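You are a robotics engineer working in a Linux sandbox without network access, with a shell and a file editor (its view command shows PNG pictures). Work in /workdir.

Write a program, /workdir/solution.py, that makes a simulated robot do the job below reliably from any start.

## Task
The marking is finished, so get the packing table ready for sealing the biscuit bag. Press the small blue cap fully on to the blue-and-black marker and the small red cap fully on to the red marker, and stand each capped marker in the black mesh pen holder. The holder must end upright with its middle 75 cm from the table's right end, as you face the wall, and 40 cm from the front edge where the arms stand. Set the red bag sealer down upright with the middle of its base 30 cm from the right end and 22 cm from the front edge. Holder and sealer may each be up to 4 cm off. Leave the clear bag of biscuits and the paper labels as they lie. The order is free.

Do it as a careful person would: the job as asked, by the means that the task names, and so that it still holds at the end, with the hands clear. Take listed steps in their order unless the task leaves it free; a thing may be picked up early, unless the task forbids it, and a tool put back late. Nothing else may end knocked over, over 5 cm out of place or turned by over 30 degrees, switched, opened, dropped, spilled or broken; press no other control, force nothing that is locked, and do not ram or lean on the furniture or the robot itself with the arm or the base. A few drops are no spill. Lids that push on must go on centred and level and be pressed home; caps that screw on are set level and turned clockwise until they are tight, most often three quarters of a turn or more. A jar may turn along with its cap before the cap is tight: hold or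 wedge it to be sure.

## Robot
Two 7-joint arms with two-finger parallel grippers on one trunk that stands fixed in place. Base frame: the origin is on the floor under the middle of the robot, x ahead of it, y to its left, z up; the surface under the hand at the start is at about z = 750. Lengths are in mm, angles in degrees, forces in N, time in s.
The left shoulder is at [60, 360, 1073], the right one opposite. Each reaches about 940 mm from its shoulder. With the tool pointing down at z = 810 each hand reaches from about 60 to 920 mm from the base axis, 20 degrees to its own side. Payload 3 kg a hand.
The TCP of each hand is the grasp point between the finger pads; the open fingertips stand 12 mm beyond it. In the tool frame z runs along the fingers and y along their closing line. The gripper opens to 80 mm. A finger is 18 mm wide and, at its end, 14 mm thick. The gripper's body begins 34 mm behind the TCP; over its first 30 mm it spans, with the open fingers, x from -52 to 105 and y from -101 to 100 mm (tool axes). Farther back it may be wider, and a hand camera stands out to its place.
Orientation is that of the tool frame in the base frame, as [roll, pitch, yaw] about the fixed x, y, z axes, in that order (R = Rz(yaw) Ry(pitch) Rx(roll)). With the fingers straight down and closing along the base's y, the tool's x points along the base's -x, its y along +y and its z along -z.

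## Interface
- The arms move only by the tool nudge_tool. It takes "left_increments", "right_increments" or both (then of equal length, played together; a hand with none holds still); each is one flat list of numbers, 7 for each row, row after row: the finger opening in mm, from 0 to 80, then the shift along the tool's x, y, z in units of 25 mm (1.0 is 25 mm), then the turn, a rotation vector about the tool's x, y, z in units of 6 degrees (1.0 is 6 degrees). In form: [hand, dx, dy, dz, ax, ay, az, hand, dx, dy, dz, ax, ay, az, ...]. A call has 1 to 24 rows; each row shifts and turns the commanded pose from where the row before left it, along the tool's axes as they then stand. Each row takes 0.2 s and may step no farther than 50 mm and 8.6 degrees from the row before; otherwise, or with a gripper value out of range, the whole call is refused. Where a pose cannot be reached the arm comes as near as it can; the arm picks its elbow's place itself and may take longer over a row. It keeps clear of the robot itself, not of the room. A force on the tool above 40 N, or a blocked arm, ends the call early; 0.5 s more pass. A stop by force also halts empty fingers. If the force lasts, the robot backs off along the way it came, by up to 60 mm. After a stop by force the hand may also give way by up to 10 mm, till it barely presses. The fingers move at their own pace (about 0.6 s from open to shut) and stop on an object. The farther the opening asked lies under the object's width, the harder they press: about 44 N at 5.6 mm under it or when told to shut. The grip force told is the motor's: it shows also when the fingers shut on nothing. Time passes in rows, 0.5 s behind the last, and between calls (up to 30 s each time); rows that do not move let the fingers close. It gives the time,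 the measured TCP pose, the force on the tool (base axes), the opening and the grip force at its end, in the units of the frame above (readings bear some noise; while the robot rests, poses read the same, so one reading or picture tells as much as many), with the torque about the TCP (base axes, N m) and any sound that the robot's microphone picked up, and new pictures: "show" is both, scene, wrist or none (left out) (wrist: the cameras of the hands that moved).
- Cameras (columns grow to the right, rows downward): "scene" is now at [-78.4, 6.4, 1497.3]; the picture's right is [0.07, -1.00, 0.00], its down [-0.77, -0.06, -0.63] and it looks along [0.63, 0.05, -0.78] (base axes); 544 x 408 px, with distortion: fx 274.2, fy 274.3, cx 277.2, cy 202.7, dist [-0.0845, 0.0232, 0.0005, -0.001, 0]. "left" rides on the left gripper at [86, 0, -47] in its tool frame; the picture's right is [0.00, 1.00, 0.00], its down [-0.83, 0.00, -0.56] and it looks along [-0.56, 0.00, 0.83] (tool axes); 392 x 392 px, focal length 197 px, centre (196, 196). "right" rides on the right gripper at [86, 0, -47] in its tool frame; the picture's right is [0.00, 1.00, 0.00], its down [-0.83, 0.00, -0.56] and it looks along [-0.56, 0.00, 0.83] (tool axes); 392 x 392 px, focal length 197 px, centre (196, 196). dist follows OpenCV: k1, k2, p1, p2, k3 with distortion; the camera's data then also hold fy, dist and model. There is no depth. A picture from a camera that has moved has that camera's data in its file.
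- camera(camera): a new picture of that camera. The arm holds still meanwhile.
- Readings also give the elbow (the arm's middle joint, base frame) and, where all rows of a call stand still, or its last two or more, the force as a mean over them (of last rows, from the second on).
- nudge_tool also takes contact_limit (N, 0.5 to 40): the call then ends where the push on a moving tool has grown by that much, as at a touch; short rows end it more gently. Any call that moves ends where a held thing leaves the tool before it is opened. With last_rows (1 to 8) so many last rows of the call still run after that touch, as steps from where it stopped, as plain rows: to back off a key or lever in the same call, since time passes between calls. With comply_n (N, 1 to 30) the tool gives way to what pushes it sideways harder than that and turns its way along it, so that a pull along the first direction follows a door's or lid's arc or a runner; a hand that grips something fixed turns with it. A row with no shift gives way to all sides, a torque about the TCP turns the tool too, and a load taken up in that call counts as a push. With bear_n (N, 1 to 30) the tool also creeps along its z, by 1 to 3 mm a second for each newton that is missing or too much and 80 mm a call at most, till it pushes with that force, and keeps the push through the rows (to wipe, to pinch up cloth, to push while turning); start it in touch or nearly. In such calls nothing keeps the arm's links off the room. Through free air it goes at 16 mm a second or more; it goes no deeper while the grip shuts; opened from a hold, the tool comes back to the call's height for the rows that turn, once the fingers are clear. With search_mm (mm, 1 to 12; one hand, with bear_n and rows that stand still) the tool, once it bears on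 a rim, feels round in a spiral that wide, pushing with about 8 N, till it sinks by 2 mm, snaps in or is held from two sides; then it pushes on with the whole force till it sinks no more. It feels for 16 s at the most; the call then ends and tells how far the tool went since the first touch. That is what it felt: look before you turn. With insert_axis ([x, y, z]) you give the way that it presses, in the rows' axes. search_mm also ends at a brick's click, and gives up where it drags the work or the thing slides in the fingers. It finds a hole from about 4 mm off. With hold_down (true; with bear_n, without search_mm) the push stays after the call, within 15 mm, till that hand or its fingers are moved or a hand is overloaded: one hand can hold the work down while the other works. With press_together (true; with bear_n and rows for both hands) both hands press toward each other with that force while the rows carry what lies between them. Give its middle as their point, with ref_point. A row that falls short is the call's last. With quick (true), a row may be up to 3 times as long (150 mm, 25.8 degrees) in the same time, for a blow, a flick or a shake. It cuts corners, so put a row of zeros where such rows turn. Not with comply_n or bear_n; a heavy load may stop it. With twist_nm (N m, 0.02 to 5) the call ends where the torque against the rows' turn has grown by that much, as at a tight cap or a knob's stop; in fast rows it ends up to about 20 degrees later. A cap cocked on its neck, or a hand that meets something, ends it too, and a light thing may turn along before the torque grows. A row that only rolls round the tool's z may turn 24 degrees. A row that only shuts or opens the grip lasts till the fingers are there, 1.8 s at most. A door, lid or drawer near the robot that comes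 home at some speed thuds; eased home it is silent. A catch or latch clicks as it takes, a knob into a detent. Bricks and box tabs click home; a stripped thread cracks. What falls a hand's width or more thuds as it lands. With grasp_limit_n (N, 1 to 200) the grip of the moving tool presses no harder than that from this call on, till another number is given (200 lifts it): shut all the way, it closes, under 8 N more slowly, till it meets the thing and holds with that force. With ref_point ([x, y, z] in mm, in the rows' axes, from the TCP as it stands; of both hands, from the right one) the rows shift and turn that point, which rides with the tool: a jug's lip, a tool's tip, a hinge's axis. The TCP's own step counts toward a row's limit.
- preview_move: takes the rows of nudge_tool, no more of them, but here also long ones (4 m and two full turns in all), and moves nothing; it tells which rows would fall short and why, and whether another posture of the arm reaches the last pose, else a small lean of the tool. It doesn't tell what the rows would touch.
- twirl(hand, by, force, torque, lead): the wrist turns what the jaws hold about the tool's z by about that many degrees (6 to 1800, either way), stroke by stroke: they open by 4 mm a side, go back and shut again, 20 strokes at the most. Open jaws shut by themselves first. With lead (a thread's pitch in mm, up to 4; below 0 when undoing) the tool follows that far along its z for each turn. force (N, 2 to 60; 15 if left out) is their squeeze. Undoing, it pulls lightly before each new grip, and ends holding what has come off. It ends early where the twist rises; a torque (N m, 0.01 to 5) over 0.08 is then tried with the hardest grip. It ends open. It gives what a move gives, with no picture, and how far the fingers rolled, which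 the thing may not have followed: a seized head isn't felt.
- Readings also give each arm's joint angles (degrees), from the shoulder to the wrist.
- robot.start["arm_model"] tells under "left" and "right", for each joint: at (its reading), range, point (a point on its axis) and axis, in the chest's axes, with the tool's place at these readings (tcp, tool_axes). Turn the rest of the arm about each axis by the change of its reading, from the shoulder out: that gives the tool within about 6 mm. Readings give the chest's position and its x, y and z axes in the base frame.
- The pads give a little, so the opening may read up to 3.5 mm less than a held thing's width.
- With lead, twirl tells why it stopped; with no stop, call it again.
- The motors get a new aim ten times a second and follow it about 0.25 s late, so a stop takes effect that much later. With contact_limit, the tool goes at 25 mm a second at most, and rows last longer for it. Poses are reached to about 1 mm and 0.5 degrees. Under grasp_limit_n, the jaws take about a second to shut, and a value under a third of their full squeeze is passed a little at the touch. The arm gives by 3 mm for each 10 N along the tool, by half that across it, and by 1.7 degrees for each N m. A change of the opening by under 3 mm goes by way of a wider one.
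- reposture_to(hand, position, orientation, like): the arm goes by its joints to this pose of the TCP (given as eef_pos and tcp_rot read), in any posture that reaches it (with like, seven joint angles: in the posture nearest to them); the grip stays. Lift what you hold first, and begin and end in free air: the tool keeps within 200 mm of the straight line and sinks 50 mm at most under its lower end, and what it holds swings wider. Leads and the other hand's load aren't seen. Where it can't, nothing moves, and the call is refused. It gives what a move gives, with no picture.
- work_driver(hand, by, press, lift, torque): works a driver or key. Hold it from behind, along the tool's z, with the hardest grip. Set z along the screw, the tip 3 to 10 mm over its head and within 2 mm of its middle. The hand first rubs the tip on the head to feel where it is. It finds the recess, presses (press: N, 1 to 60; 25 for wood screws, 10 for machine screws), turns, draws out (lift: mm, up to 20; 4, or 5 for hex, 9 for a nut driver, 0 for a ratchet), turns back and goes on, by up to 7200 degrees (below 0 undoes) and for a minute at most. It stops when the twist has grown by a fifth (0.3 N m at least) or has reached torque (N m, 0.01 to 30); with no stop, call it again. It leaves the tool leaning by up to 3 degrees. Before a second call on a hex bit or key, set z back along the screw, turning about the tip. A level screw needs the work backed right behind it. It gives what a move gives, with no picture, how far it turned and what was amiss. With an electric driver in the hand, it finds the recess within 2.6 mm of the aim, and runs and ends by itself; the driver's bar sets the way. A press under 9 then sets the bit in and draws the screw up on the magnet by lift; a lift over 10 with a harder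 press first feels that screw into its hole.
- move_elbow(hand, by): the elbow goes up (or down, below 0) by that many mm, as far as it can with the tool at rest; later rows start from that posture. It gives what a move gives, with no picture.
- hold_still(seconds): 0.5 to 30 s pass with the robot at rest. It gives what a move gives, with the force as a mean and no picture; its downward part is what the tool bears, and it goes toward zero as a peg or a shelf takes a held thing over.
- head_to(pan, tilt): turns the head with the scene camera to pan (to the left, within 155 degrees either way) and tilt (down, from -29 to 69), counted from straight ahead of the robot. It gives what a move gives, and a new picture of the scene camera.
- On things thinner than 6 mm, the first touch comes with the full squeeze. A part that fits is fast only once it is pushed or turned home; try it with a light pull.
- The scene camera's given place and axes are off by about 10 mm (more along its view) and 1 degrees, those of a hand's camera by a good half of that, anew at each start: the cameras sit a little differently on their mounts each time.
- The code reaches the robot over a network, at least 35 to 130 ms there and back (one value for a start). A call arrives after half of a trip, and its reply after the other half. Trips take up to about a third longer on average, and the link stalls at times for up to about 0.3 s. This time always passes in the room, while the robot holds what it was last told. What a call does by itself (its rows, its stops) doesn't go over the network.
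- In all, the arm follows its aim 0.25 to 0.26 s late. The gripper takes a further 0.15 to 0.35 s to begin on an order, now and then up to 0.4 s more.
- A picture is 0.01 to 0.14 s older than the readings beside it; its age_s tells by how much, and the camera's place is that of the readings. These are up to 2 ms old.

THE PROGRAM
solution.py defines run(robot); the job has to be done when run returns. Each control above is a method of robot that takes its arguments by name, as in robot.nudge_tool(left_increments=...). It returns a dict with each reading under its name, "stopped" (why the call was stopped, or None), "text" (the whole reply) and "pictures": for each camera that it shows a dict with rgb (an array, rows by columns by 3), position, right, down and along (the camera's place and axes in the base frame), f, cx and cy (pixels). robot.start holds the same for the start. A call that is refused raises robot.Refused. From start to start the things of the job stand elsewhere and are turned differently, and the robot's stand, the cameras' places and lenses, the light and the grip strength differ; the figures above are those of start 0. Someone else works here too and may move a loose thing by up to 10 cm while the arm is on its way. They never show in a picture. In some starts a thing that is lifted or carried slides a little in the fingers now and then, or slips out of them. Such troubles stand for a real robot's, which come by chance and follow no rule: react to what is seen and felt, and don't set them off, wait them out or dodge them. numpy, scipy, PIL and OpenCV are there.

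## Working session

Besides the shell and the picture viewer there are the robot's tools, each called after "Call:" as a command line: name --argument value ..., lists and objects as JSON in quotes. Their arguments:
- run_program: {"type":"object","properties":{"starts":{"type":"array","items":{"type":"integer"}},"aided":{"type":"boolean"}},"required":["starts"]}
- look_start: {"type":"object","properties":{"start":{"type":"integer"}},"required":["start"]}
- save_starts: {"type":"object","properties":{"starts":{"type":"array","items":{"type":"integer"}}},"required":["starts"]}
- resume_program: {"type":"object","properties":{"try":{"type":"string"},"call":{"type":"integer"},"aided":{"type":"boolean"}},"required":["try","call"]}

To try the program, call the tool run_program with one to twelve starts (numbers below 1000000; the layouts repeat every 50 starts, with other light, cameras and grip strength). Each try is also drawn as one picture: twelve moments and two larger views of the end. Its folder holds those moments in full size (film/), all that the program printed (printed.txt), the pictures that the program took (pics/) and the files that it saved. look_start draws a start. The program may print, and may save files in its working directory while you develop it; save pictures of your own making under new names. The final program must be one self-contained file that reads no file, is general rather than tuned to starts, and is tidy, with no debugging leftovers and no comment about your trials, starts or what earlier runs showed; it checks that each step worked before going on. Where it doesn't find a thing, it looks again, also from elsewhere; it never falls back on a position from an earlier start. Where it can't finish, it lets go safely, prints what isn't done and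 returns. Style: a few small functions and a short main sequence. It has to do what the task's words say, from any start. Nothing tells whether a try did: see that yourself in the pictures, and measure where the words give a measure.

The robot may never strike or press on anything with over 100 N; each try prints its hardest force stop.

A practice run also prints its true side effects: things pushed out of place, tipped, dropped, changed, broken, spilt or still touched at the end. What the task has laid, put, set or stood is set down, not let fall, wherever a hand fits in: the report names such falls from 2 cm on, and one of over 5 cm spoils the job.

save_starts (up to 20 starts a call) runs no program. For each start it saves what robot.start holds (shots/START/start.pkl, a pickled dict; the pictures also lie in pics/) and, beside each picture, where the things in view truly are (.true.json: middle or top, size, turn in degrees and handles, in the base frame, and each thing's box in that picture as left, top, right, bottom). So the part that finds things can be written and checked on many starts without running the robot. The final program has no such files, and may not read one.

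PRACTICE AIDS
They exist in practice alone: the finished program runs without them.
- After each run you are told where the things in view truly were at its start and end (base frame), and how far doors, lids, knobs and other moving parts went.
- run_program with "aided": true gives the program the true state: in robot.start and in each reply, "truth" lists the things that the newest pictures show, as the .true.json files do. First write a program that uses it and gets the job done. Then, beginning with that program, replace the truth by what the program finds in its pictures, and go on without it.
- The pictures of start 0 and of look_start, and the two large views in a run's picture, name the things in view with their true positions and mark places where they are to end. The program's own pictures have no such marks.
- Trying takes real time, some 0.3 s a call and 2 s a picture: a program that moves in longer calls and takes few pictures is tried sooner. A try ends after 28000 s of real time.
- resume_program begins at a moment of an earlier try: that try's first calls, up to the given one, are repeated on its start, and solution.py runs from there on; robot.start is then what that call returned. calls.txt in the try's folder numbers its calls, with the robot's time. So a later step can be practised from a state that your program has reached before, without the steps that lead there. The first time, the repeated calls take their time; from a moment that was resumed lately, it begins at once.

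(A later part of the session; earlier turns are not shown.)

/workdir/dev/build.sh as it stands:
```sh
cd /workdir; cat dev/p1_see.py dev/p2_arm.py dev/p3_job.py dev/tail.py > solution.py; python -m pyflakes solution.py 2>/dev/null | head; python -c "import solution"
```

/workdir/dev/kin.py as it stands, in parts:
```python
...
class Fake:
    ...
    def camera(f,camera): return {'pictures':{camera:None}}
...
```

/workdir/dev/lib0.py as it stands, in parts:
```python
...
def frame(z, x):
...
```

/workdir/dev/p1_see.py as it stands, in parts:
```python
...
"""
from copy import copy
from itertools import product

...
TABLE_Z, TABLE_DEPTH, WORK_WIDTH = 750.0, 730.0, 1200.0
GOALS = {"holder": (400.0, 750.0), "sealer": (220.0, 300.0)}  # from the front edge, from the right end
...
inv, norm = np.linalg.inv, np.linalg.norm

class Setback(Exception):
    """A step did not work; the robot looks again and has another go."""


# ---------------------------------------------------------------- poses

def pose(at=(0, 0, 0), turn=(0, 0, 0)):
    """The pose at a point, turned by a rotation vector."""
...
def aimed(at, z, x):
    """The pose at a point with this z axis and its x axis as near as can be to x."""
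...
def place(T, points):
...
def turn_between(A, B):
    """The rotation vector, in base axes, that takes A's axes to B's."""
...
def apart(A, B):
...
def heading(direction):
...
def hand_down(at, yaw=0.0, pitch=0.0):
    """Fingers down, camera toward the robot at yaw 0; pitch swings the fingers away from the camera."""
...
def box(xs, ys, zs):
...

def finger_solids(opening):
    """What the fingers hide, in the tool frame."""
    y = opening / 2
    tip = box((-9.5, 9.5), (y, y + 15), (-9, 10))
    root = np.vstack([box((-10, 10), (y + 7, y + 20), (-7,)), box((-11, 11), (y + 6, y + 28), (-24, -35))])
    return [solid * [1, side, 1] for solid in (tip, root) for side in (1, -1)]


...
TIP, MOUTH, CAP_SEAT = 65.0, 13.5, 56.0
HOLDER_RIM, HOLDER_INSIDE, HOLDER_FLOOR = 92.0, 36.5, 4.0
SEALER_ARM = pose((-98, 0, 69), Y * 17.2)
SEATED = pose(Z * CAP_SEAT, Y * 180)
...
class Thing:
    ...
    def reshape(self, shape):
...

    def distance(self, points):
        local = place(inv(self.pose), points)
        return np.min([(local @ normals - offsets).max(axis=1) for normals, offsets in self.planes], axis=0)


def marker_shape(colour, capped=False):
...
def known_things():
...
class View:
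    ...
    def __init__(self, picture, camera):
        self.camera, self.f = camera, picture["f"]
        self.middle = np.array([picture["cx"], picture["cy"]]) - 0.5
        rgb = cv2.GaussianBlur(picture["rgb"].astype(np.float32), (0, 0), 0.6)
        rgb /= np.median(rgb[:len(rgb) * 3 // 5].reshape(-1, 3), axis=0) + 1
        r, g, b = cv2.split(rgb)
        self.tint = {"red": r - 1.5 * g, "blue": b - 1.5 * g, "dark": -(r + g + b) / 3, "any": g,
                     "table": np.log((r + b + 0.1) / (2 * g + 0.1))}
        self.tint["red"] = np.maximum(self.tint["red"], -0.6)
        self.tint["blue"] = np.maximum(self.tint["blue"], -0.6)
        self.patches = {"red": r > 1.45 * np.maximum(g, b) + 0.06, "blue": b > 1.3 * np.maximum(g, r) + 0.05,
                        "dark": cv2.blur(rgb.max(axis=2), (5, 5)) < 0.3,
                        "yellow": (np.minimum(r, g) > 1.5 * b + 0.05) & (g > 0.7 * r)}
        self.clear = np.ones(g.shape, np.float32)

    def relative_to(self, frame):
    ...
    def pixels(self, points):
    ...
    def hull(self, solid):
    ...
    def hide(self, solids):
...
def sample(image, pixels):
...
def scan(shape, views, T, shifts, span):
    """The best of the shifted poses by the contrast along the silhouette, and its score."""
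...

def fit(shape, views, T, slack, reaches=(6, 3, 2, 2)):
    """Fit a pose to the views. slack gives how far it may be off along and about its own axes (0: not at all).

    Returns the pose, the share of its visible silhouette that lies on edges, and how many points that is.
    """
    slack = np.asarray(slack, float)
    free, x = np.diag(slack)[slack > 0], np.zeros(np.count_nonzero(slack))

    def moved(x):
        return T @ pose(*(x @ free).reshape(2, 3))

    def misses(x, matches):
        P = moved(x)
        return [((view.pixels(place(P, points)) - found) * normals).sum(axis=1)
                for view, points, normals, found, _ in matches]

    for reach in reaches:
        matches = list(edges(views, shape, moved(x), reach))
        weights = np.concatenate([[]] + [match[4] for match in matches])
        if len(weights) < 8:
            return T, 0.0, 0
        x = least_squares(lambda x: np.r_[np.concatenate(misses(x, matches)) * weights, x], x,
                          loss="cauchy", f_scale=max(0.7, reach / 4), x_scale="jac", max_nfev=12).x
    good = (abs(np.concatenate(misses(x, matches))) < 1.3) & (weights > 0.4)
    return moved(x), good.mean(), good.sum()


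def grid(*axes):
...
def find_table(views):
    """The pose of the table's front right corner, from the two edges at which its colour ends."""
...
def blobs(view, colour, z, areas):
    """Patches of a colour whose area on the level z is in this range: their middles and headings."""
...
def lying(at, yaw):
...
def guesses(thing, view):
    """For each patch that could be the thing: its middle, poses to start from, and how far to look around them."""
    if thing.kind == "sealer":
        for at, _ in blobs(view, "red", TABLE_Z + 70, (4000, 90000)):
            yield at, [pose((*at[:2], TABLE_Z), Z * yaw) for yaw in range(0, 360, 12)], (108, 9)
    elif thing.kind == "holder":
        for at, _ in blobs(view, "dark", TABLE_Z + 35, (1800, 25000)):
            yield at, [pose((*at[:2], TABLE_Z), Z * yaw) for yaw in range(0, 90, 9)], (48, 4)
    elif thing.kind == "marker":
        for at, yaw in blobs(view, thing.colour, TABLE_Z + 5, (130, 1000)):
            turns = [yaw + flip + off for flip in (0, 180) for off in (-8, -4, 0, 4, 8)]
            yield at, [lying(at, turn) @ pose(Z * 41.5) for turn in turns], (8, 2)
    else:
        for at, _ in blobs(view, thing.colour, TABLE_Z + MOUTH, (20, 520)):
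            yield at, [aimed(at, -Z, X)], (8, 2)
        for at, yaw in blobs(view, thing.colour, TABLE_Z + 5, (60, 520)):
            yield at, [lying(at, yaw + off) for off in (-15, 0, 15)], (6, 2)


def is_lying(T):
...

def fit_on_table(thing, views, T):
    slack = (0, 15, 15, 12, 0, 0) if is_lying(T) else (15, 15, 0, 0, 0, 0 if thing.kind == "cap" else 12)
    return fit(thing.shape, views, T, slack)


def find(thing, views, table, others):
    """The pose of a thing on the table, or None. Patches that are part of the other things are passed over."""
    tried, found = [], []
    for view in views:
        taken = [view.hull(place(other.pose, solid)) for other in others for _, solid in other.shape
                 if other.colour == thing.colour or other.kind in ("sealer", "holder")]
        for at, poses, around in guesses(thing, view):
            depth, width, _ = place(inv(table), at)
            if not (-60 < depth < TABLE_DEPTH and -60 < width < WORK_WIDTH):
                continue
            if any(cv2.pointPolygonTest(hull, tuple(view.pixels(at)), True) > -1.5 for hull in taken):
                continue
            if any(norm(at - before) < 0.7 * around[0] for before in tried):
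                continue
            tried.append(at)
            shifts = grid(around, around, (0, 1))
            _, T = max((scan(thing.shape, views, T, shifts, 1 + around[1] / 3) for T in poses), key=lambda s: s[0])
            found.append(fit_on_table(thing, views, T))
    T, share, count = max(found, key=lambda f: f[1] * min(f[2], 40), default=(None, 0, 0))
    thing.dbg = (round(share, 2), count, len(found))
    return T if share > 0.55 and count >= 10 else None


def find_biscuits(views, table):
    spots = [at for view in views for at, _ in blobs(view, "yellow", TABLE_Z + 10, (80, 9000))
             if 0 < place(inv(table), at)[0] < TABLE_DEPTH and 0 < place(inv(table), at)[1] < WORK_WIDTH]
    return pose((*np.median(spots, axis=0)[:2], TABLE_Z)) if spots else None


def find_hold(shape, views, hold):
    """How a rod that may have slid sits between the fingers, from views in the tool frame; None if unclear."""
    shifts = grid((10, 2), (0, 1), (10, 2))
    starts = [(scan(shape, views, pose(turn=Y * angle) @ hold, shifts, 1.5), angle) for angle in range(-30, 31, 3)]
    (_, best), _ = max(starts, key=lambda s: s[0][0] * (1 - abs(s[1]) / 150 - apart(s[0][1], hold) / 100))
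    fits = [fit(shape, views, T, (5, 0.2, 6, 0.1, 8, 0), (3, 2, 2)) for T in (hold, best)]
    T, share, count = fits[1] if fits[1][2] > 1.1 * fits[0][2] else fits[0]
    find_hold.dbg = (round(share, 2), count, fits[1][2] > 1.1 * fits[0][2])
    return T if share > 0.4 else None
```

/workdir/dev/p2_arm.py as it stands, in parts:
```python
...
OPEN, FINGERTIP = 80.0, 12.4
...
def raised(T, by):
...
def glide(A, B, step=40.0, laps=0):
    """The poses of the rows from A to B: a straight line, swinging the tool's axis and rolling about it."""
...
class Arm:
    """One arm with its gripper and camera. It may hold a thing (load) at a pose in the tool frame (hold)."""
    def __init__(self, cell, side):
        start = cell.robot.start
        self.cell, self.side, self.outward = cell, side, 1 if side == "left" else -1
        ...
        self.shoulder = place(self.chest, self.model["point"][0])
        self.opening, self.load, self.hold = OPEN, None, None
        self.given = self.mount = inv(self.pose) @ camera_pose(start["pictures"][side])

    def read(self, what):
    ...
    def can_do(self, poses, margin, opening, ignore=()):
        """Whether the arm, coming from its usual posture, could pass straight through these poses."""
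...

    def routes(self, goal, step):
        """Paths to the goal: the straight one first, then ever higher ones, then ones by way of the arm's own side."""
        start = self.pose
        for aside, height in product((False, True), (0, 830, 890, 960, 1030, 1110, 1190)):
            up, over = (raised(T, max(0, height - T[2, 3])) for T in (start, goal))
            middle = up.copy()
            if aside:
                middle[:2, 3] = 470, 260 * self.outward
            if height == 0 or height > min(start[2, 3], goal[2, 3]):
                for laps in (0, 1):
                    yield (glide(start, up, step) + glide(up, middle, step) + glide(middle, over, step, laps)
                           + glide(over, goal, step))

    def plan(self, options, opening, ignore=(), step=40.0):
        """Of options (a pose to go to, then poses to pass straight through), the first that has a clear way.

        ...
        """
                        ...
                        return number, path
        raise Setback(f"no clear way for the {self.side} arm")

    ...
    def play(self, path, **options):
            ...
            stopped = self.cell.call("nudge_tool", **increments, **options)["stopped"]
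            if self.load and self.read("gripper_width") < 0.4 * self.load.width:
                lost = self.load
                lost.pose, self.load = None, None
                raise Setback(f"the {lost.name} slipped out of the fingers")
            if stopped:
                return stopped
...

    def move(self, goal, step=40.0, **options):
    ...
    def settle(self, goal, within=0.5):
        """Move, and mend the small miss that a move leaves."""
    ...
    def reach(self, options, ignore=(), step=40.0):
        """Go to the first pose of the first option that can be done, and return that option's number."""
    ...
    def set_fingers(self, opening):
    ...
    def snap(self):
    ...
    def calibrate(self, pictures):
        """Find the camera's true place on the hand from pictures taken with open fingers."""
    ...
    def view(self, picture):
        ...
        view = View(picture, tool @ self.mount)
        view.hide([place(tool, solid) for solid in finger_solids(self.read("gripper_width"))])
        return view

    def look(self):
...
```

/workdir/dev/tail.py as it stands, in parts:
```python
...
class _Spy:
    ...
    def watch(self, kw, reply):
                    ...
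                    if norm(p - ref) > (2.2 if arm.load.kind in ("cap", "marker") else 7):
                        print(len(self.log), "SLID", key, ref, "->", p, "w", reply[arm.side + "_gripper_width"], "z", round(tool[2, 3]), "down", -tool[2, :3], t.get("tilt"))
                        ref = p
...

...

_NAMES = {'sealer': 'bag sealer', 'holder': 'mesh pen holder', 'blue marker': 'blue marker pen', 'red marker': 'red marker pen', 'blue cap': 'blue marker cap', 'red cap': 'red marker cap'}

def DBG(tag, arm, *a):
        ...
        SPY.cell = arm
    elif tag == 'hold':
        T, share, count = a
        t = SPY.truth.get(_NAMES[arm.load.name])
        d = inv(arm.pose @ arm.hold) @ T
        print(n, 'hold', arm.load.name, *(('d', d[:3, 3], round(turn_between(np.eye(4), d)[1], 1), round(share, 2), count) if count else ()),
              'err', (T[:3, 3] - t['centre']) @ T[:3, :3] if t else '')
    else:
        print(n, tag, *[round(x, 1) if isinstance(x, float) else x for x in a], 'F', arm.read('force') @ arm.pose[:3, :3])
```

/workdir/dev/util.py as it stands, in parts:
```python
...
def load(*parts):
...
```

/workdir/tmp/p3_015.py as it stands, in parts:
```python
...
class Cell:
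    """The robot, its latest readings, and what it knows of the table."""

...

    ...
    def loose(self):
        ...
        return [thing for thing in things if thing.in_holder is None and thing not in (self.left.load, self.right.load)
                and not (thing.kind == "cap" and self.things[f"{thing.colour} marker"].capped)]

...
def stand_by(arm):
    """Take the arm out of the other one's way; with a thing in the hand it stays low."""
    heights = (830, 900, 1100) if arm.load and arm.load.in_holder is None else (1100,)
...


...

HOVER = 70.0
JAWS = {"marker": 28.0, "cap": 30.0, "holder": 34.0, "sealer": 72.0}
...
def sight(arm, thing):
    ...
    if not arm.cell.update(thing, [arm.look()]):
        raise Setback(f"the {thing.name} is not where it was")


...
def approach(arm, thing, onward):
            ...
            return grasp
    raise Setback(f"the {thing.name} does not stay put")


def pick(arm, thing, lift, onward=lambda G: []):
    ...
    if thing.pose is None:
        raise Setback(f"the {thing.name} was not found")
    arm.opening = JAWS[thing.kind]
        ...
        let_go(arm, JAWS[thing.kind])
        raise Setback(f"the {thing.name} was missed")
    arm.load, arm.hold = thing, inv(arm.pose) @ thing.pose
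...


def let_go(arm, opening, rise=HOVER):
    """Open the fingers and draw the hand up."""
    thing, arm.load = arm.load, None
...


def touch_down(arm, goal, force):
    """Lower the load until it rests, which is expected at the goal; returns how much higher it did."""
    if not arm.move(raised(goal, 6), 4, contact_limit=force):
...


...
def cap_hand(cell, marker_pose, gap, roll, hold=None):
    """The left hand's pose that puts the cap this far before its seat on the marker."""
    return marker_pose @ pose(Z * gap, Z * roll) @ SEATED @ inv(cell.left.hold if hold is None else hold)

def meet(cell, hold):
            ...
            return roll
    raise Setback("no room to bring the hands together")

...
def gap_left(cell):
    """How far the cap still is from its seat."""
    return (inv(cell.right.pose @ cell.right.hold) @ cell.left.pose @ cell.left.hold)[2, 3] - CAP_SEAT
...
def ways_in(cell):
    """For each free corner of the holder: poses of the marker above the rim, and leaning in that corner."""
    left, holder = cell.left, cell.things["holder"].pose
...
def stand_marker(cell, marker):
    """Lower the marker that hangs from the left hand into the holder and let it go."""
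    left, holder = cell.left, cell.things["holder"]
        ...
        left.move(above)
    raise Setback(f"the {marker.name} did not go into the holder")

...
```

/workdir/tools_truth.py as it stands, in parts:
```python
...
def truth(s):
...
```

View /workdir/tmp/f.png

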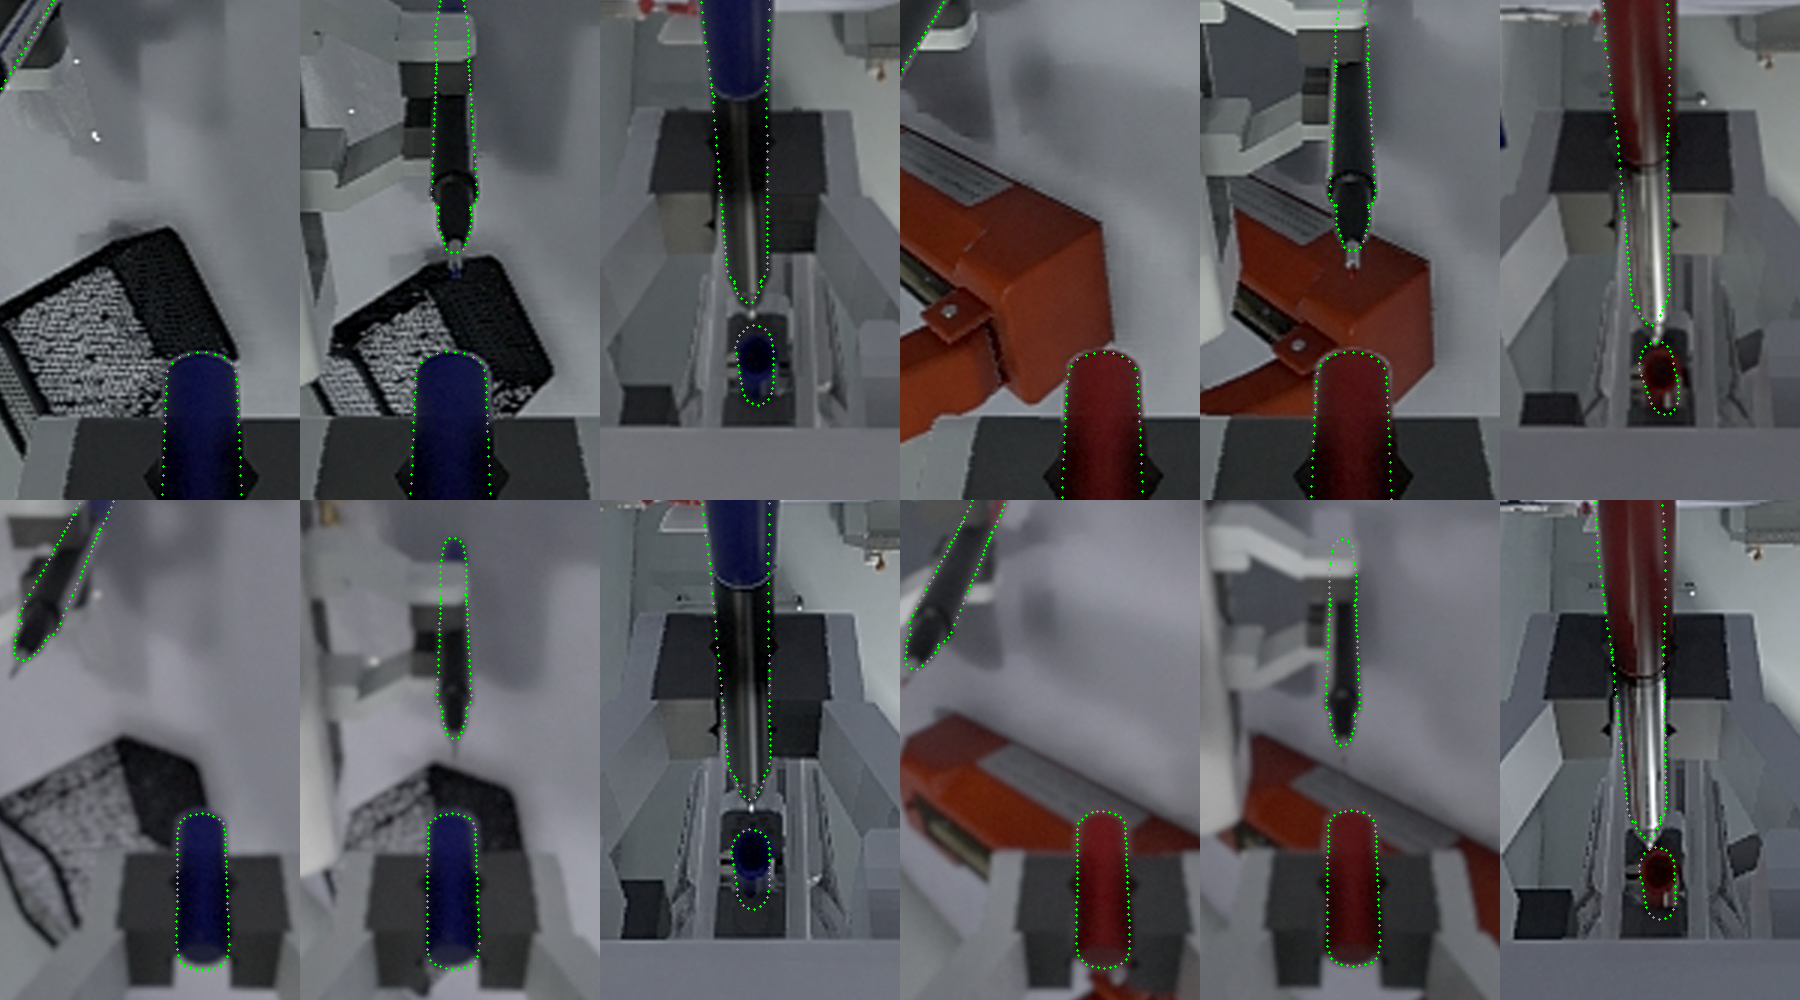

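```bash
cd /workdir; python - <<'E'
s=open('dev/p1_see.py').read()
# tolerance, previous pose as a guess, bare table map
s=s.replace('''def fit(shape, views, T, slack, reaches=(6, 3, 2, 2)):''','''def fit(shape, views, T, slack, reaches=(6, 3, 2, 2), within=1.3):''')
s=s.replace("(abs(np.concatenate(misses(x, matches))) < 1.3)","(abs(np.concatenate(misses(x, matches))) < within)")
s=s.replace('''        self.clear = np.ones(g.shape, np.float32)
''','''        usual = cv2.medianBlur((g * 100).clip(0, 255).astype(np.uint8), 31) / 100
        self.bare = ((abs(g - usual) < 0.3 * usual) & ~np.any(list(self.patches.values()), axis=0)).astype(np.float32)
        self.clear = np.ones(g.shape, np.float32)
''')
s=s.replace('''"dark": cv2.blur(rgb.max(axis=2), (5, 5)) < 0.3,''','''"dark": cv2.blur(rgb.max(axis=2), (5, 5)) < 0.3,''')
i=s.index("def fit_on_table("); j=s.index("def find_biscuits(")
s=s[:i]+'''def fit_on_table(thing, views, T):
    if thing.kind in ("sealer", "holder"):
        return fit(thing.shape, views, T, (15, 15, 0, 0, 0, 12), (7, 5, 4, 3), 2.5)
    return fit(thing.shape, views, T, (0, 15, 15, 12, 0, 0) if is_lying(T) else (15, 15, 0, 0, 0, 0))


def find(thing, views, table, others):
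    """The pose of a thing on the table, or None. Patches that are part of the other things are passed over."""
    found = [] if thing.pose is None else [fit_on_table(thing, views, on_table(thing, thing.pose))]
    tried = []
    for view in [] if found and found[0][1] > 0.8 and found[0][2] > 20 else views:
        taken = [view.hull(place(other.pose, solid)) for other in others for _, solid in other.shape
                 if other.colour == thing.colour or other.kind in ("sealer", "holder")]
        for at, poses, around in guesses(thing, view):
            if (on_work_area(table, at)
                    and all(cv2.pointPolygonTest(hull, tuple(view.pixels(at)), True) < -1.5 for hull in taken)
                    and all(norm(at - before) > 0.5 * around[0] for before in tried)):
                tried.append(at)
                shifts = grid(around, around, (0, 1))
                _, T = max((scan(thing.shape, views, T, shifts, 1 + around[1] / 3) for T in poses), key=lambda s: s[0])
                found.append(fit_on_table(thing, views, T))
    T, share, count = max(found, key=lambda f: f[1] * min(f[2], 40), default=(None, 0, 0))
    thing.dbg = (round(share, 2), count, len(found))
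    return T if share > 0.5 and count >= (10 if thing.kind == "cap" else 25) else None


def shows_colour(views, colour, points):
    """The share of these points that show the colour, over the views that see them."""
    seen = np.array([sample(view.clear, view.pixels(points)) > 0.9 for view in views])
    coloured = np.array([sample(view.patches[colour].astype(np.float32), view.pixels(points)) for view in views])
    return (coloured * seen).sum() / (seen.sum() + 1e-9)


def clutter(views, points):
    """The share of these points of the table that no view shows to be bare."""
    return 1 - np.max([sample(view.bare * view.clear, view.pixels(points)) for view in views], axis=0).mean(axis=-1)


'''+s[j:]
s=s.replace('''    spots = [at for view in views for at, _ in blobs(view, "yellow", TABLE_Z + 10, (80, 9000))
             if 0 < place(inv(table), at)[0] < TABLE_DEPTH and 0 < place(inv(table), at)[1] < WORK_WIDTH]
''','''    spots = [at for view in views for at, _ in blobs(view, "yellow", TABLE_Z + 10, (80, 9000))
             if on_work_area(table, at)]
''')
s=s.replace('''def fit_on_table(''','''def on_table(thing, T):
    """The nearest pose in which the thing rests on the table."""
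    if thing.kind in ("sealer", "holder"):
        return aimed((*T[:2, 3], TABLE_Z), Z, T[:3, 0])
    if thing.kind == "cap" and not is_lying(T):
        return aimed((*T[:2, 3], TABLE_Z + MOUTH), -Z, X)
    return lying(T[:3, 3], heading(T[:2, 2]))


def on_work_area(table, point):
    depth, width, _ = place(inv(table), point)
    return -40 < depth < TABLE_DEPTH and -40 < width < WORK_WIDTH


def fit_on_table(''')
s=s.replace("range(0, 90, 9)], (48, 4)","range(0, 90, 9)], (64, 4)")
i=s.index("def find_hold(")
s=s[:i]+'''def find_hold(shape, views, hold, give):
    """How a rod sits between the fingers, from views in the tool frame. It may have turned, and slid by give."""
    shifts = grid((give, 2), (0, 1), (give, 2))
    starts = [(scan(shape, views, pose(turn=Y * angle) @ hold, shifts, 1.5), angle) for angle in range(-30, 31, 3)]
    (_, best), _ = max(starts, key=lambda s: s[0][0] * (1 - abs(s[1]) / 150 - apart(s[0][1], hold) / 400))
    fits = []
    for T in (hold, best):
        shift, share, count = fit([(tint, place(T, solid)) for tint, solid in shape], views, np.eye(4),
                                  (give / 2, 0, give / 2, 0, 6, 0), (3, 2, 2))
        fits.append((count * (1.1 if T is hold else 1), share, shift @ T))
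    _, share, T = max(fits, key=lambda f: f[0])
    find_hold.dbg = round(share, 2), int(_)
    return T if share > 0.4 else hold
'''
s=s.replace('''def finger_solids(opening):
    """What the fingers hide, in the tool frame."""''','''def finger_solids(opening, sides=(1, -1)):
    """What the fingers hide, in the tool frame."""''').replace("for solid in (tip, root) for side in (1, -1)]","for solid in (tip, root) for side in sides]")
s=s.replace('''class Setback(Exception):
    """A step did not work; the robot looks again and has another go."""
''','''class Setback(Exception):
    """A step did not work; the robot looks again and has another go."""


class NoWay(Setback):
    """An arm has no clear way to any of the poses asked for."""
''')
open('dev/p1_see.py','w').write(s)

s=open('dev/p2_arm.py').read()
s=s.replace('raise Setback(f"no clear way','raise NoWay(f"no clear way')
i=s.index("    def routes("); j=s.index("    def plan(")
s=s[:i]+'''    def routes(self, goal, step):
        """Paths to the goal, low ones first, then ones by way of the arm's own side. A load goes straight if it can."""
        start = self.pose
        top = max(start[2, 3], goal[2, 3])
        heights = ([0, top] if self.load else [top, 0]) + [top + rise for rise in (30, 70, 130, 200, 290)]
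        for aside, height, laps in product((False, True), heights, (0, 1)):
            up, over = (raised(T, max(0, height - T[2, 3])) for T in (start, goal))
            middle = up.copy()
            if aside:
                middle[:2, 3] = 470, 260 * self.outward
            yield (glide(start, up, step) + glide(up, middle, step) + glide(middle, over, step, laps)
                   + glide(over, goal, step))

'''+s[j:]
s=s.replace('''            if self.load and self.read("gripper_width") < 0.4 * self.load.width:
                lost = self.load
                lost.pose, self.load = None, None
                raise Setback(f"the {lost.name} slipped out of the fingers")
''','''            for arm in (self, self.other):
                if arm.load and arm.read("gripper_width") < 0.4 * arm.load.width:
                    lost, arm.load = arm.load, None
                    raise Setback(f"the {lost.name} slipped out of the fingers")
''')
s=s.replace('''        view.hide([place(tool, solid) for solid in finger_solids(self.read("gripper_width"))])
        return view
''','''        view.hide(place(tool, solid) for solid in finger_solids(self.read("gripper_width")))
        other = self.other.pose
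        nearer = np.sign(place(inv(other), view.camera[:3, 3])[1])
        view.hide(place(other, solid) for solid in finger_solids(self.other.read("gripper_width"), [nearer]))
        return view
''')
open('dev/p2_arm.py','w').write(s)
E
cat > dev/p3_job.py <<'E'


# ---------------------------------------------------------------- the table as the robot knows it

# Places, yaws and pitches from which each hand looks over the table: first, and then if something is missing.
LOOKOUTS = ({"right": [((470, -430, 1110), 0, -30), ((620, -270, 1130), 0, -12)],
             "left": [((600, 100, 1110), -20, -12), ((470, 290, 1100), 0, -22)]},
            {"right": [((600, -480, 1110), -20, -10), ((700, -150, 1110), 30, -10), ((480, -200, 1110), 60, -15)],
             "left": [((660, 400, 1110), 20, -10), ((720, 160, 1110), -30, -10), ((450, 200, 1100), -60, -15)]})
WORK = ("sealer", "holder", "blue marker", "red marker", "blue cap", "red cap")


class Cell:
    """The robot, its latest readings, and what it knows of the table."""

    def __init__(self, robot):
        self.robot, self.readings, self.snapped = robot, robot.start, False
        self.things, self.table, self.views = known_things(), None, []
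        self.left, self.right = Arm(self, "left"), Arm(self, "right")

    def call(self, control, **arguments):
        self.readings = getattr(self.robot, control)(**arguments)
        self.snapped |= any("heard" in line and "snap" in line for line in self.readings["text"].splitlines())
        return self.readings

    def obstacles(self):
        return [thing for thing in self.things.values() if thing.pose is not None]

    def stowed(self):
        return [thing for thing in self.things.values() if thing.in_holder is not None]

    def goal(self, thing):
        return place(self.table, (*GOALS[thing.name], 0))

    def put(self, thing, T):
        thing.pose = T
        for marker in self.stowed() if thing.kind == "holder" else []:
            marker.pose = None if T is None else T @ marker.in_holder

    def update(self, thing, views):
        """Find a thing in these views; returns whether it was found."""
        others = [other for other in self.obstacles() if other is not thing and other.name in WORK]
        T = find(thing, views, self.table, others)
        if T is not None:
            self.put(thing, T)
        return T is not None


def shows_in_holder(cell, marker, views):
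    """Whether a marker's colour shows above the holder; if so, the marker is entered as standing in it."""
    holder = cell.things["holder"].pose
    tops = [top for view in views for top, _ in blobs(view, marker.colour, TABLE_Z + 122, (30, 600))
            if holder is not None and norm(top[:2] - holder[:2, 3]) < 70]
    if tops and marker.in_holder is None:
        top = max(tops, key=lambda top: norm(top[:2] - holder[:2, 3]))
        lean = top - holder[:3, 3]
        marker.in_holder = inv(holder) @ aimed(top - lean / norm(lean) * CAP_SEAT, lean, X)
        cell.put(cell.things["holder"], holder)
    return bool(tops)


def locate(cell, thing):
    """Look for a thing in the latest views of the table; returns whether it is accounted for."""
    views = cell.views
    if thing in (cell.left.load, cell.right.load):
        return True
    if thing.kind == "cap" and cell.things[f"{thing.colour} marker"].capped:
        thing.pose = None
        return True
    if thing.in_holder is not None:
        if shows_in_holder(cell, thing, views):
            return True
        thing.pose = thing.in_holder = None
    if not cell.update(thing, views):
        return thing.kind == "marker" and thing.capped and shows_in_holder(cell, thing, views)
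    if thing.kind == "marker":
        thing.set_capped(shows_colour(views, thing.colour, place(thing.pose, np.outer(range(47, 66, 2), Z))) > 0.4)
    return True


def survey(cell):
    """Look over the table until its corner and everything on it are found. A hand that holds something waits."""
    cell.views, missing = [], WORK
    for lookouts in LOOKOUTS:
        for arm in sorted((cell.right, cell.left), key=lambda arm: arm.load is None):
            if arm.load and lookouts is LOOKOUTS[0]:
                stand_by(arm)
            else:
                lay_down(arm)
                cell.views += look_from(arm, lookouts[arm.side])
        if cell.table is None:
            cell.table = cell.things["wall"].pose = find_table(cell.views)
            cell.things["bag"].pose = None if cell.table is None else find_biscuits(cell.views, cell.table)
        if cell.table is not None:
            missing = [name for name in WORK if not locate(cell, cell.things[name])]
            if cell.left.load or cell.right.load:
                missing = [name for name in missing if cell.things[name].pose is None]
        if not missing:
            return
    for name in missing:
        cell.put(cell.things[name], None)
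    if "sealer" in missing or "holder" in missing:
        raise Setback("not found: " + ", ".join(missing))


def look_from(arm, lookouts):
    pictures = []
    arm.opening = OPEN
    for at, yaw, pitch in lookouts:
        arm.reach([[hand_down(at + shift, yaw, pitch)] for shift in (0 * Z, 60 * Z, -90 * X, 200 * Y * arm.outward)])
        pictures.append(arm.snap())
    if arm.mount is arm.given:
        arm.calibrate(pictures)
    return [arm.view(picture) for picture in pictures]


def stand_by(arm):
    """Take the arm out of the other one's way; with a thing in the hand it stays low."""
    arm.reach([[hand_down((x, y * arm.outward, z), yaw * arm.outward)] for z, y, x, yaw
               in product((815, 900, 1100) if arm.load else (1100,), (400, 470), (520, 450), (-45, 0))])


def free_spots(cell):
    """Points of the table between the arms, first those on bare table, far from things and from the front edge."""
    spots = place(cell.table, box(range(120, 301, 30), range(330, 841, 30), (0,)))
    gaps = np.min([thing.distance(spots) for thing in cell.obstacles()], axis=0)
    costs = (abs(spots[:, 1] + 40) / 5 - np.minimum(gaps, 120) - np.minimum(place(inv(cell.table), spots)[:, 0], 200) / 2
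             + 400 * clutter(cell.views, spots[:, None] + grid((72, 4), (72, 4), (0, 1))))
    return spots[np.argsort(costs)[:30]]


# ---------------------------------------------------------------- picking up and setting down

HOVER = 70.0
JAWS = {"marker": 21.0, "cap": 28.0, "holder": 34.0, "sealer": 72.0}


def tilted(T, pitches):
    return [T @ pose(turn=Y * pitch) for pitch in pitches]


def across(T, along, yaw, pitch):
    """The hand's pose for gripping a lying rod at this point along it, with the fingertips just off the table."""
    height = FINGERTIP * np.cos(np.radians(pitch)) + 8 * abs(np.sin(np.radians(pitch))) + 0.3
    return hand_down((*place(T, Z * along)[:2], TABLE_Z + height), heading(T[:2, 2]) + yaw, pitch)


def grasps(thing, only_to_move=False):
    """Poses of the hand for taking a thing from the table, such that it can be worked with or only be moved."""
    T = thing.pose
    if thing.kind == "holder":
        walls = [T @ hand_down(place(pose(turn=Z * wall), (0, 38, HOLDER_RIM - 12)), wall + flip)
                 for wall, flip in product((0, 90, 180, 270), (0, 180))]
        return [G for wall in walls for G in tilted(wall, (0, 15, -15, 30, -30, 45))]
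    if thing.kind == "sealer":
        top = T @ SEALER_ARM @ pose(Z * 206.5)
        sides = [aimed(top[:3, 3], -Z, T[:3, 0] * sign) for sign in (1, -1)]
        faces = [aimed(top[:3, 3], -top[:3, 2], T[:3, 1] * sign) for sign in (1, -1)]
        return [G for grip in sides + faces for G in tilted(grip, (0, 15, -15, 30, -30, 45, -45))]
    if not is_lying(T):
        return [hand_down((*T[:2, 3], TABLE_Z + 22), yaw, pitch)
                for yaw, pitch in product(range(0, 360, 20), (0, 12, -15, -30))]
    if only_to_move:
        return [across(T, along, yaw, pitch) for along, yaw, pitch
                in product((0, -30, 30) if thing.kind == "marker" else (0,), (0, 180), (0, 12, -20, -40))]
    if thing.kind == "cap":
        return [across(T, -5, 180, pitch) for pitch in (-42, -32)]
    if thing.capped:
        return [across(T, CAP_SEAT + 3, 0, pitch) for pitch in (-42, -32)]
    return [across(T, along, 0, pitch) for along, pitch in product((0, -18), (0, 12, -12, -24))]


def awkwardness(arm, G):
    outward = (G[:3, 3] - arm.shoulder)[:2]
    return (norm(turn_between(hand_down(G[:3, 3], heading(outward)), G)) / 6
            + np.degrees(np.arccos(min(1, -G[2, 2]))) + norm(outward) / 20)


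def sight(arm, thing):
    """Find a thing again from where the hand is now, and return the view."""
    view = arm.look()
    if not arm.cell.update(thing, [view]):
        arm.cell.put(thing, None)
        raise Setback(f"the {thing.name} is not where it was")
    return view


def approach(arm, thing, only_to_move, onward):
    """Bring the hand over a thing and look at it from there; returns the pose at which to grasp it, and the view."""
    for _ in range(4):
        options = sorted(grasps(thing, only_to_move), key=lambda G: awkwardness(arm, G) + apart(G, thing.pose) / 4)
        planned = options[arm.reach([[raised(G, HOVER), G, *onward(G)] for G in options], [thing])]
        view = sight(arm, thing)
        miss, grasp = min(((apart(G, planned) + norm(turn_between(G, planned)), G)
                           for G in grasps(thing, only_to_move)), key=lambda pair: pair[0])
        if miss < 14:
            return grasp, view
    raise Setback(f"the {thing.name} does not stay put")


def ease_aside(arm, grasp, view):
    """Slide a lying rod away from something flat beside it, such as the sealer's cord, that is in a finger's way."""
    def in_the_way(side):
        strip = place(grasp, box(range(-30, 31, 3), range(8 * side, 60 * side, 2 * side), (0,)))
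        strip[:, 2] = TABLE_Z
        return clutter([view], strip)

    arm.set_fingers(JAWS["marker"])
    arm.move(raised(grasp, 5), 2)
    arm.set_fingers(0)
    arm.move(arm.pose @ pose(Y * 28 * min((1, -1), key=in_the_way)), 3, contact_limit=5)


def pick(arm, thing, only_to_move=False, onward=lambda G: []):
    """Grasp a thing on the table and lift it a little. onward gives poses that the hand must then be able to reach."""
    if thing.pose is None:
        raise Setback(f"the {thing.name} was not found")
    arm.opening = JAWS[thing.kind]
    grasp, view = approach(arm, thing, only_to_move, onward)
    arm.settle(raised(grasp, 28), 0.8)
    if not arm.move(grasp, 3, contact_limit=3):
        arm.settle(grasp, 0.9)
    short = arm.pose[2, 3] - grasp[2, 3]
    width = arm.set_fingers(0) if short < 2.2 else 0
    if not 0.5 * thing.width < width < 1.1 * thing.width + 1.6:
        if is_lying(thing.pose) and (2.2 <= short < 7 or width > thing.width):
            ease_aside(arm, grasp, view)
        let_go(arm)
        arm.cell.put(thing, None)
        raise Setback(f"the {thing.name} was missed")
    arm.load, arm.taken_at, arm.hold = thing, arm.pose, inv(arm.pose) @ thing.pose
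    if thing.kind in ("cap", "marker"):
        arm.hold = centred(arm.hold)
    arm.cell.put(thing, None)
    arm.move(raised(arm.pose, LIFT), 8)


def centred(hold):
    """Closing fingers bring a rod to lie midway between them; its y axis is taken along their closing line."""
    axis = hold[:3, 2] * [1, 0, 1]
    return aimed(hold[:3, 3] * [1, 0, 1], axis, np.cross(Y, axis))


def let_go(arm):
    """Open the fingers and draw the hand up."""
    thing, arm.load = arm.load, None
    if thing:
        arm.cell.put(thing, arm.pose @ arm.hold)
    arm.set_fingers(min(OPEN, arm.read("gripper_width") + (30 if arm.read("gripper_width") > 15 else 16)))
    arm.move(raised(arm.pose, HOVER), 20)


def touch_down(arm, goal, force):
    """Lower the load until it rests, which is expected at the goal; returns how much higher it did."""
    if arm.pose[2, 3] < goal[2, 3] + 30 or not arm.move(raised(goal, 12), 4, contact_limit=force):
        arm.move(raised(goal, -16), 1.5, contact_limit=force)
    return arm.pose[2, 3] - goal[2, 3]


def set_down(arm, spots, turns):
    """Set the load down as it was picked up, on the first of these points of the table and turns that can be done."""
    thing = arm.load
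    T = arm.taken_at @ arm.hold
    lowest = place(T, np.vstack([solid for _, solid in thing.shape]))[:, 2].min()
    goals = [pose(spot, Z * turn) @ pose((*-T[:2, 3], -lowest if thing.kind in ("cap", "marker") else -TABLE_Z))
             @ arm.taken_at for spot, turn in product(spots, turns)]
    goal = goals[arm.reach([[raised(G, LIFT), G] for G in goals], step=25)]
    touch_down(arm, goal, 6 if thing.kind == "sealer" else 2.5)
    let_go(arm)


def lay_down(arm):
    """Empty the hand: a big thing is set down where it is, a small one on a free spot."""
    if arm.load and arm.load.kind in ("cap", "marker"):
        set_down(arm, free_spots(arm.cell)[:12], (0, 45, -45, 90, -90))
    elif arm.load:
        touch_down(arm, raised(arm.pose, arm.taken_at[2, 3] - arm.pose[2, 3]), 6)
        let_go(arm)


def carry(cell, thing, spots):
    """Carry the holder or the sealer to the first of these points of the table that can be done."""
    arm = cell.left if thing.kind == "holder" else cell.right
    if arm.load is not thing:
        lay_down(arm)
        stand_by(arm.other)
        pick(arm, thing, onward=lambda G: [raised(G, 45), raised(pose(spots[0] - thing.pose[:3, 3]) @ G, 45)])
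    set_down(arm, spots, (0, 20, -20, 45, -45, 90, -90))
    sight(arm, thing)


def make_handy(arm, thing):
    """Move a rod that the arm cannot take as it lies to a better place, or else move its big neighbour away."""
    cell = arm.cell
    for helper in (arm, arm.other):
        lay_down(helper)
        stand_by(helper.other)
        try:
            before = thing.pose
            pick(helper, thing, only_to_move=True)
        except NoWay:
            continue
        spots = free_spots(cell)[:12]
        turn = heading(spots[0] - arm.shoulder) + 180 * thing.capped - heading(before[:2, 2])
        return set_down(helper, spots, turn + np.array([0, 25, -25, 50, -50]))
    big = min((cell.things["holder"], cell.things["sealer"]), key=lambda big: big.distance(thing.pose[None, :3, 3]))
    away = heading(big.pose[:3, 3] - thing.pose[:3, 3])
    spots = [big.pose[:3, 3] + pose(turn=Z * (away + turn))[:3, 0] * 110 for turn in (0, 40, -40, 80, -80)]
    return carry(cell, big, sorted(spots, key=lambda spot: max(0, norm(spot[:2]) - 820)))


def fetch(arm, thing):
    """Have a marker or a cap in this hand, gripped so that it can be worked with."""
    for _ in range(3):
        if arm.load is thing:
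            return
        lay_down(arm)
        stand_by(arm.other)
        try:
            pick(arm, thing)
        except NoWay:
            make_handy(arm, thing)
    if arm.load is not thing:
        raise Setback(f"the {thing.name} cannot be reached")


# ---------------------------------------------------------------- capping and standing a marker

STAND_OFF = 44.0
# Sideways shifts with which the cap is offered, in the marker's frame; both are measured anew at each (0, 0).
OFFERS = ((0, 0), (0, 2), (0, -2), (0, 0), (1.8, 1), (-1.8, -1), (1.8, -1), (-1.8, 1), (0, 0), (0, 3.8), (0, -3.8))


def cap_hand(cell, marker_pose, roll, gap, aside=(0, 0)):
    """The left hand's pose that puts the cap this far before its seat on the marker."""
    return marker_pose @ pose((*aside, gap), Z * roll) @ SEATED @ inv(cell.left.hold)


def meet(cell):
    """Bring marker and cap face to face, low over free table, the hands crossed; returns the roll between them."""
    left, right = cell.left, cell.right
    for margin, height, spot, roll in product((25, 8), (85, 150), free_spots(cell), (90, -90)):
        T = aimed(spot + Z * height, Y + Z, Z)
        mine = T @ inv(right.hold)
        way = [cap_hand(cell, T, roll, *at) for at in ((STAND_OFF + 30,), side_view(roll), (STAND_OFF,), (-10,))]
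        if (right.can_do([mine, mine @ pose(Z * -50)], margin, 25, [left])
                and left.can_do(way, margin, 10, [right])):
            left.reach([way])
            right.reach([[mine]])
            return roll
    raise NoWay("no room to bring the hands together")


def side_view(roll):
    return 32, (-36, 30 * np.sign(roll))


def measure_holds(cell, roll):
    """Each hand's camera shows how the other one's rod sits between the fingers."""
    left, right = cell.left, cell.right
    marker_views = []
    for at in (side_view(roll), (STAND_OFF,)):
        left.move(cap_hand(cell, right.pose @ right.hold, roll, *at))
        own = left.look()
        marker_views.append(own.relative_to(right.pose))
    cap_views = [view.relative_to(left.pose) for view in (own, right.look())]
    for arm, views in ((right, marker_views), (left, cap_views)):
        before = arm.hold
        arm.hold = find_hold(arm.load.shape, views, arm.hold, 10)
        DBG('hold', arm, before)


def gap_left(cell):
    """How far the cap still is from its seat."""
    return (inv(cell.right.pose @ cell.right.hold) @ cell.left.pose @ cell.left.hold)[2, 3] - CAP_SEAT


def press_cap_on(cell, roll):
    """Feel the tip into the cap and press until it snaps home; returns whether it did."""
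    left, right = cell.left, cell.right
    cell.snapped = False
    for aside in OFFERS:
        if aside == (0, 0):
            measure_holds(cell, roll)
        marker = right.pose @ right.hold
        left.settle(cap_hand(cell, marker, roll, 30, aside))
        if not left.move(cap_hand(cell, marker, roll, 16, aside), 2, contact_limit=3) or gap_left(cell) < 19:
            for force in (13, 10):
                left.move(cap_hand(cell, marker, roll, -14, aside), 2, contact_limit=force)
                DBG('press', left, aside, gap_left(cell), cell.snapped)
                if cell.snapped and abs(left.read("force") @ marker[:3, 2]) > 8:
                    break
        if cell.snapped:
            left.move(pose(marker[:3, 2] * abs(left.read("force") @ marker[:3, 2]) / 3) @ left.pose)
            return True
        DBG('miss', left, aside, gap_left(cell))
        left.move(cap_hand(cell, marker, roll, 34, aside), 8)
    return False


def cap_marker(cell, marker, cap):
    """Put a marker's cap on, and leave the marker hanging by its cap from the left hand."""
    left, right = cell.left, cell.right
    while not (right.load is marker and left.load is cap):
        fetch(right, marker)
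        fetch(left, cap)
    stand_by(right)
    if not press_cap_on(cell, meet(cell)):
        left.hold = left.hold @ pose(turn=Y * 180 * is_lying(left.taken_at @ left.hold))
        for arm in (left, right):
            lay_down(arm)
            stand_by(arm)
        raise Setback(f"the {cap.name} did not go on")
    marker.set_capped(True)
    right.load = None
    left.load, left.hold = marker, centred(inv(left.pose) @ right.pose @ right.hold)
    right.set_fingers(26)
    right.move(right.pose @ pose(Z * -50))


def ways_in(cell):
    """For each free corner of the holder: poses of the marker above the rim, and leaning in that corner."""
    left, holder = cell.left, cell.things["holder"].pose
    toward = left.shoulder - holder[:3, 3]
    feet = [holder @ pose(turn=Z * corner) @ pose((21, 0, HOLDER_FLOOR + 0.8), Y * 11) for corner in range(45, 360, 90)]
    feet = [T for T in feet if all(apart(T @ pose(Z * TIP), other.pose) > 30 for other in cell.stowed())]
    for slant, foot in product((0, 16), sorted(feet, key=lambda T: -T[:2, 2] @ toward[:2])):
        above = pose(turn=np.cross(Z, toward) / norm(toward[:2]) * slant) @ foot
        above[:3, 3] = foot[:3, 3] + Z * 108
        ways = [[T @ pose(Z * TIP, Z * roll) for T in (above, foot)] for roll in range(0, 360, 30)]
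        yield from sorted(ways, key=lambda way: awkwardness(left, way[1] @ inv(left.hold)))


def stand_marker(cell, marker):
    """Lower the marker that hangs from the left hand into the holder and let it go."""
    left, holder = cell.left, cell.things["holder"]
    for _ in range(4):
        ways = list(ways_in(cell))
        way = ways[left.reach([[T @ inv(left.hold) for T in way] for way in ways], [holder])]
        before, hold = holder.pose, left.hold
        view = sight(left, holder)
        left.hold = find_hold(marker.shape, [view.relative_to(left.pose)], left.hold, 2)
        DBG('hold', left, hold)
        if apart(before, holder.pose) > 10:
            continue
        above, goal = (pose(holder.pose[:3, 3] - before[:3, 3]) @ T @ inv(left.hold) for T in way)
        left.settle(above, 2)
        if touch_down(left, goal, 2) < 14:
            marker.in_holder = inv(holder.pose) @ left.pose @ left.hold
            let_go(left)
            if not shows_in_holder(cell, marker, [left.look()]):
                raise Setback(f"the {marker.name} is not seen in the holder")
            return
        left.move(above)
    raise Setback(f"the {marker.name} did not go into the holder")


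# ---------------------------------------------------------------- the job

def do(cell, thing):
    if thing.kind != "marker":
        return carry(cell, thing, [cell.goal(thing)])
    if thing.capped:
        fetch(cell.left, thing)
    else:
        cap_marker(cell, thing, cell.things[f"{thing.colour} cap"])
    stand_by(cell.right)
    return stand_marker(cell, thing)


def undone(cell):
    """The things that are not yet as they should be, in the order of the work."""
    def in_place(thing):
        if thing.kind == "marker":
            return thing.in_holder is not None
        return thing.pose is not None and norm(thing.pose[:3, 3] - cell.goal(thing)) < 22

    things = [cell.things[name] for name in ("holder", "blue marker", "red marker", "sealer")]
    return [thing for thing in things if not in_place(thing)]


def run(robot):
    cell = Cell(robot)
    DBG('cell', cell)
    tries = Counter()
    for _ in range(24):
        try:
            survey(cell)
            work = [thing for thing in undone(cell) if tries[thing] < 7]
            if not work:
                break
            for thing in sorted(work, key=lambda thing: thing not in (cell.left.load, cell.right.load)):
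                tries[thing] += 1
                do(cell, thing)
        except (Setback, robot.Refused) as setback:
            DBG('setback', cell.left, setback)
    for arm in (cell.left, cell.right):
        if arm.load:
            lay_down(arm)
            stand_by(arm)
    left_over = ", ".join(thing.name for thing in undone(cell))
    print(f"Not done: {left_over}." if left_over else "The table is ready.")
E
python - <<'E'
s=open('/workdir/dev/p1_see.py').read()
s=s.replace("from copy import copy\n","from collections import Counter\nfrom copy import copy\n")
s=s.replace('''    def distance(self, points):''','''    def set_capped(self, capped):
        self.capped = capped
        self.reshape(marker_shape(self.colour, capped))

    def distance(self, points):''')
open('/workdir/dev/p1_see.py','w').write(s)
s=open('/workdir/dev/p2_arm.py').read()
s=s.replace("self.opening, self.load, self.hold = OPEN, None, None","self.opening, self.load, self.hold, self.taken_at = OPEN, None, None, None")
open('/workdir/dev/p2_arm.py','w').write(s)
s=open('/workdir/dev/p3_job.py').read()
s=s.replace("HOVER = 70.0","HOVER, LIFT = 70.0, 18.0")
open('/workdir/dev/p3_job.py','w').write(s)
s=open('/workdir/dev/tail.py').read()
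i=s.index("    elif tag == 'hold':")
s=s[:i]+'''    elif tag == 'hold':
        t = SPY.truth.get(_NAMES[arm.load.name])
        d, T = inv(a[0]) @ arm.hold, arm.pose @ arm.hold
        print(n, 'hold', arm.load.name, 'd', d[[0, 2], 3], round(turn_between(np.eye(4), d)[1], 1), *find_hold.dbg,
              *(('err', (T[:3, 3] - t['centre']) @ T[:3, :3]) if t else ()))
    elif tag == 'setback':
        print(n, 'SETBACK', a[0], '>'.join(x.name for x in _tb.extract_tb(a[0].__traceback__)[1:]))
    else:
        print(n, tag, *[round(x, 1) if isinstance(x, float) else x for x in a], 'F', arm.read('force') @ arm.pose[:3, :3])
'''
open('/workdir/dev/tail.py','w').write(s)
E
```

```text
(no output)
```

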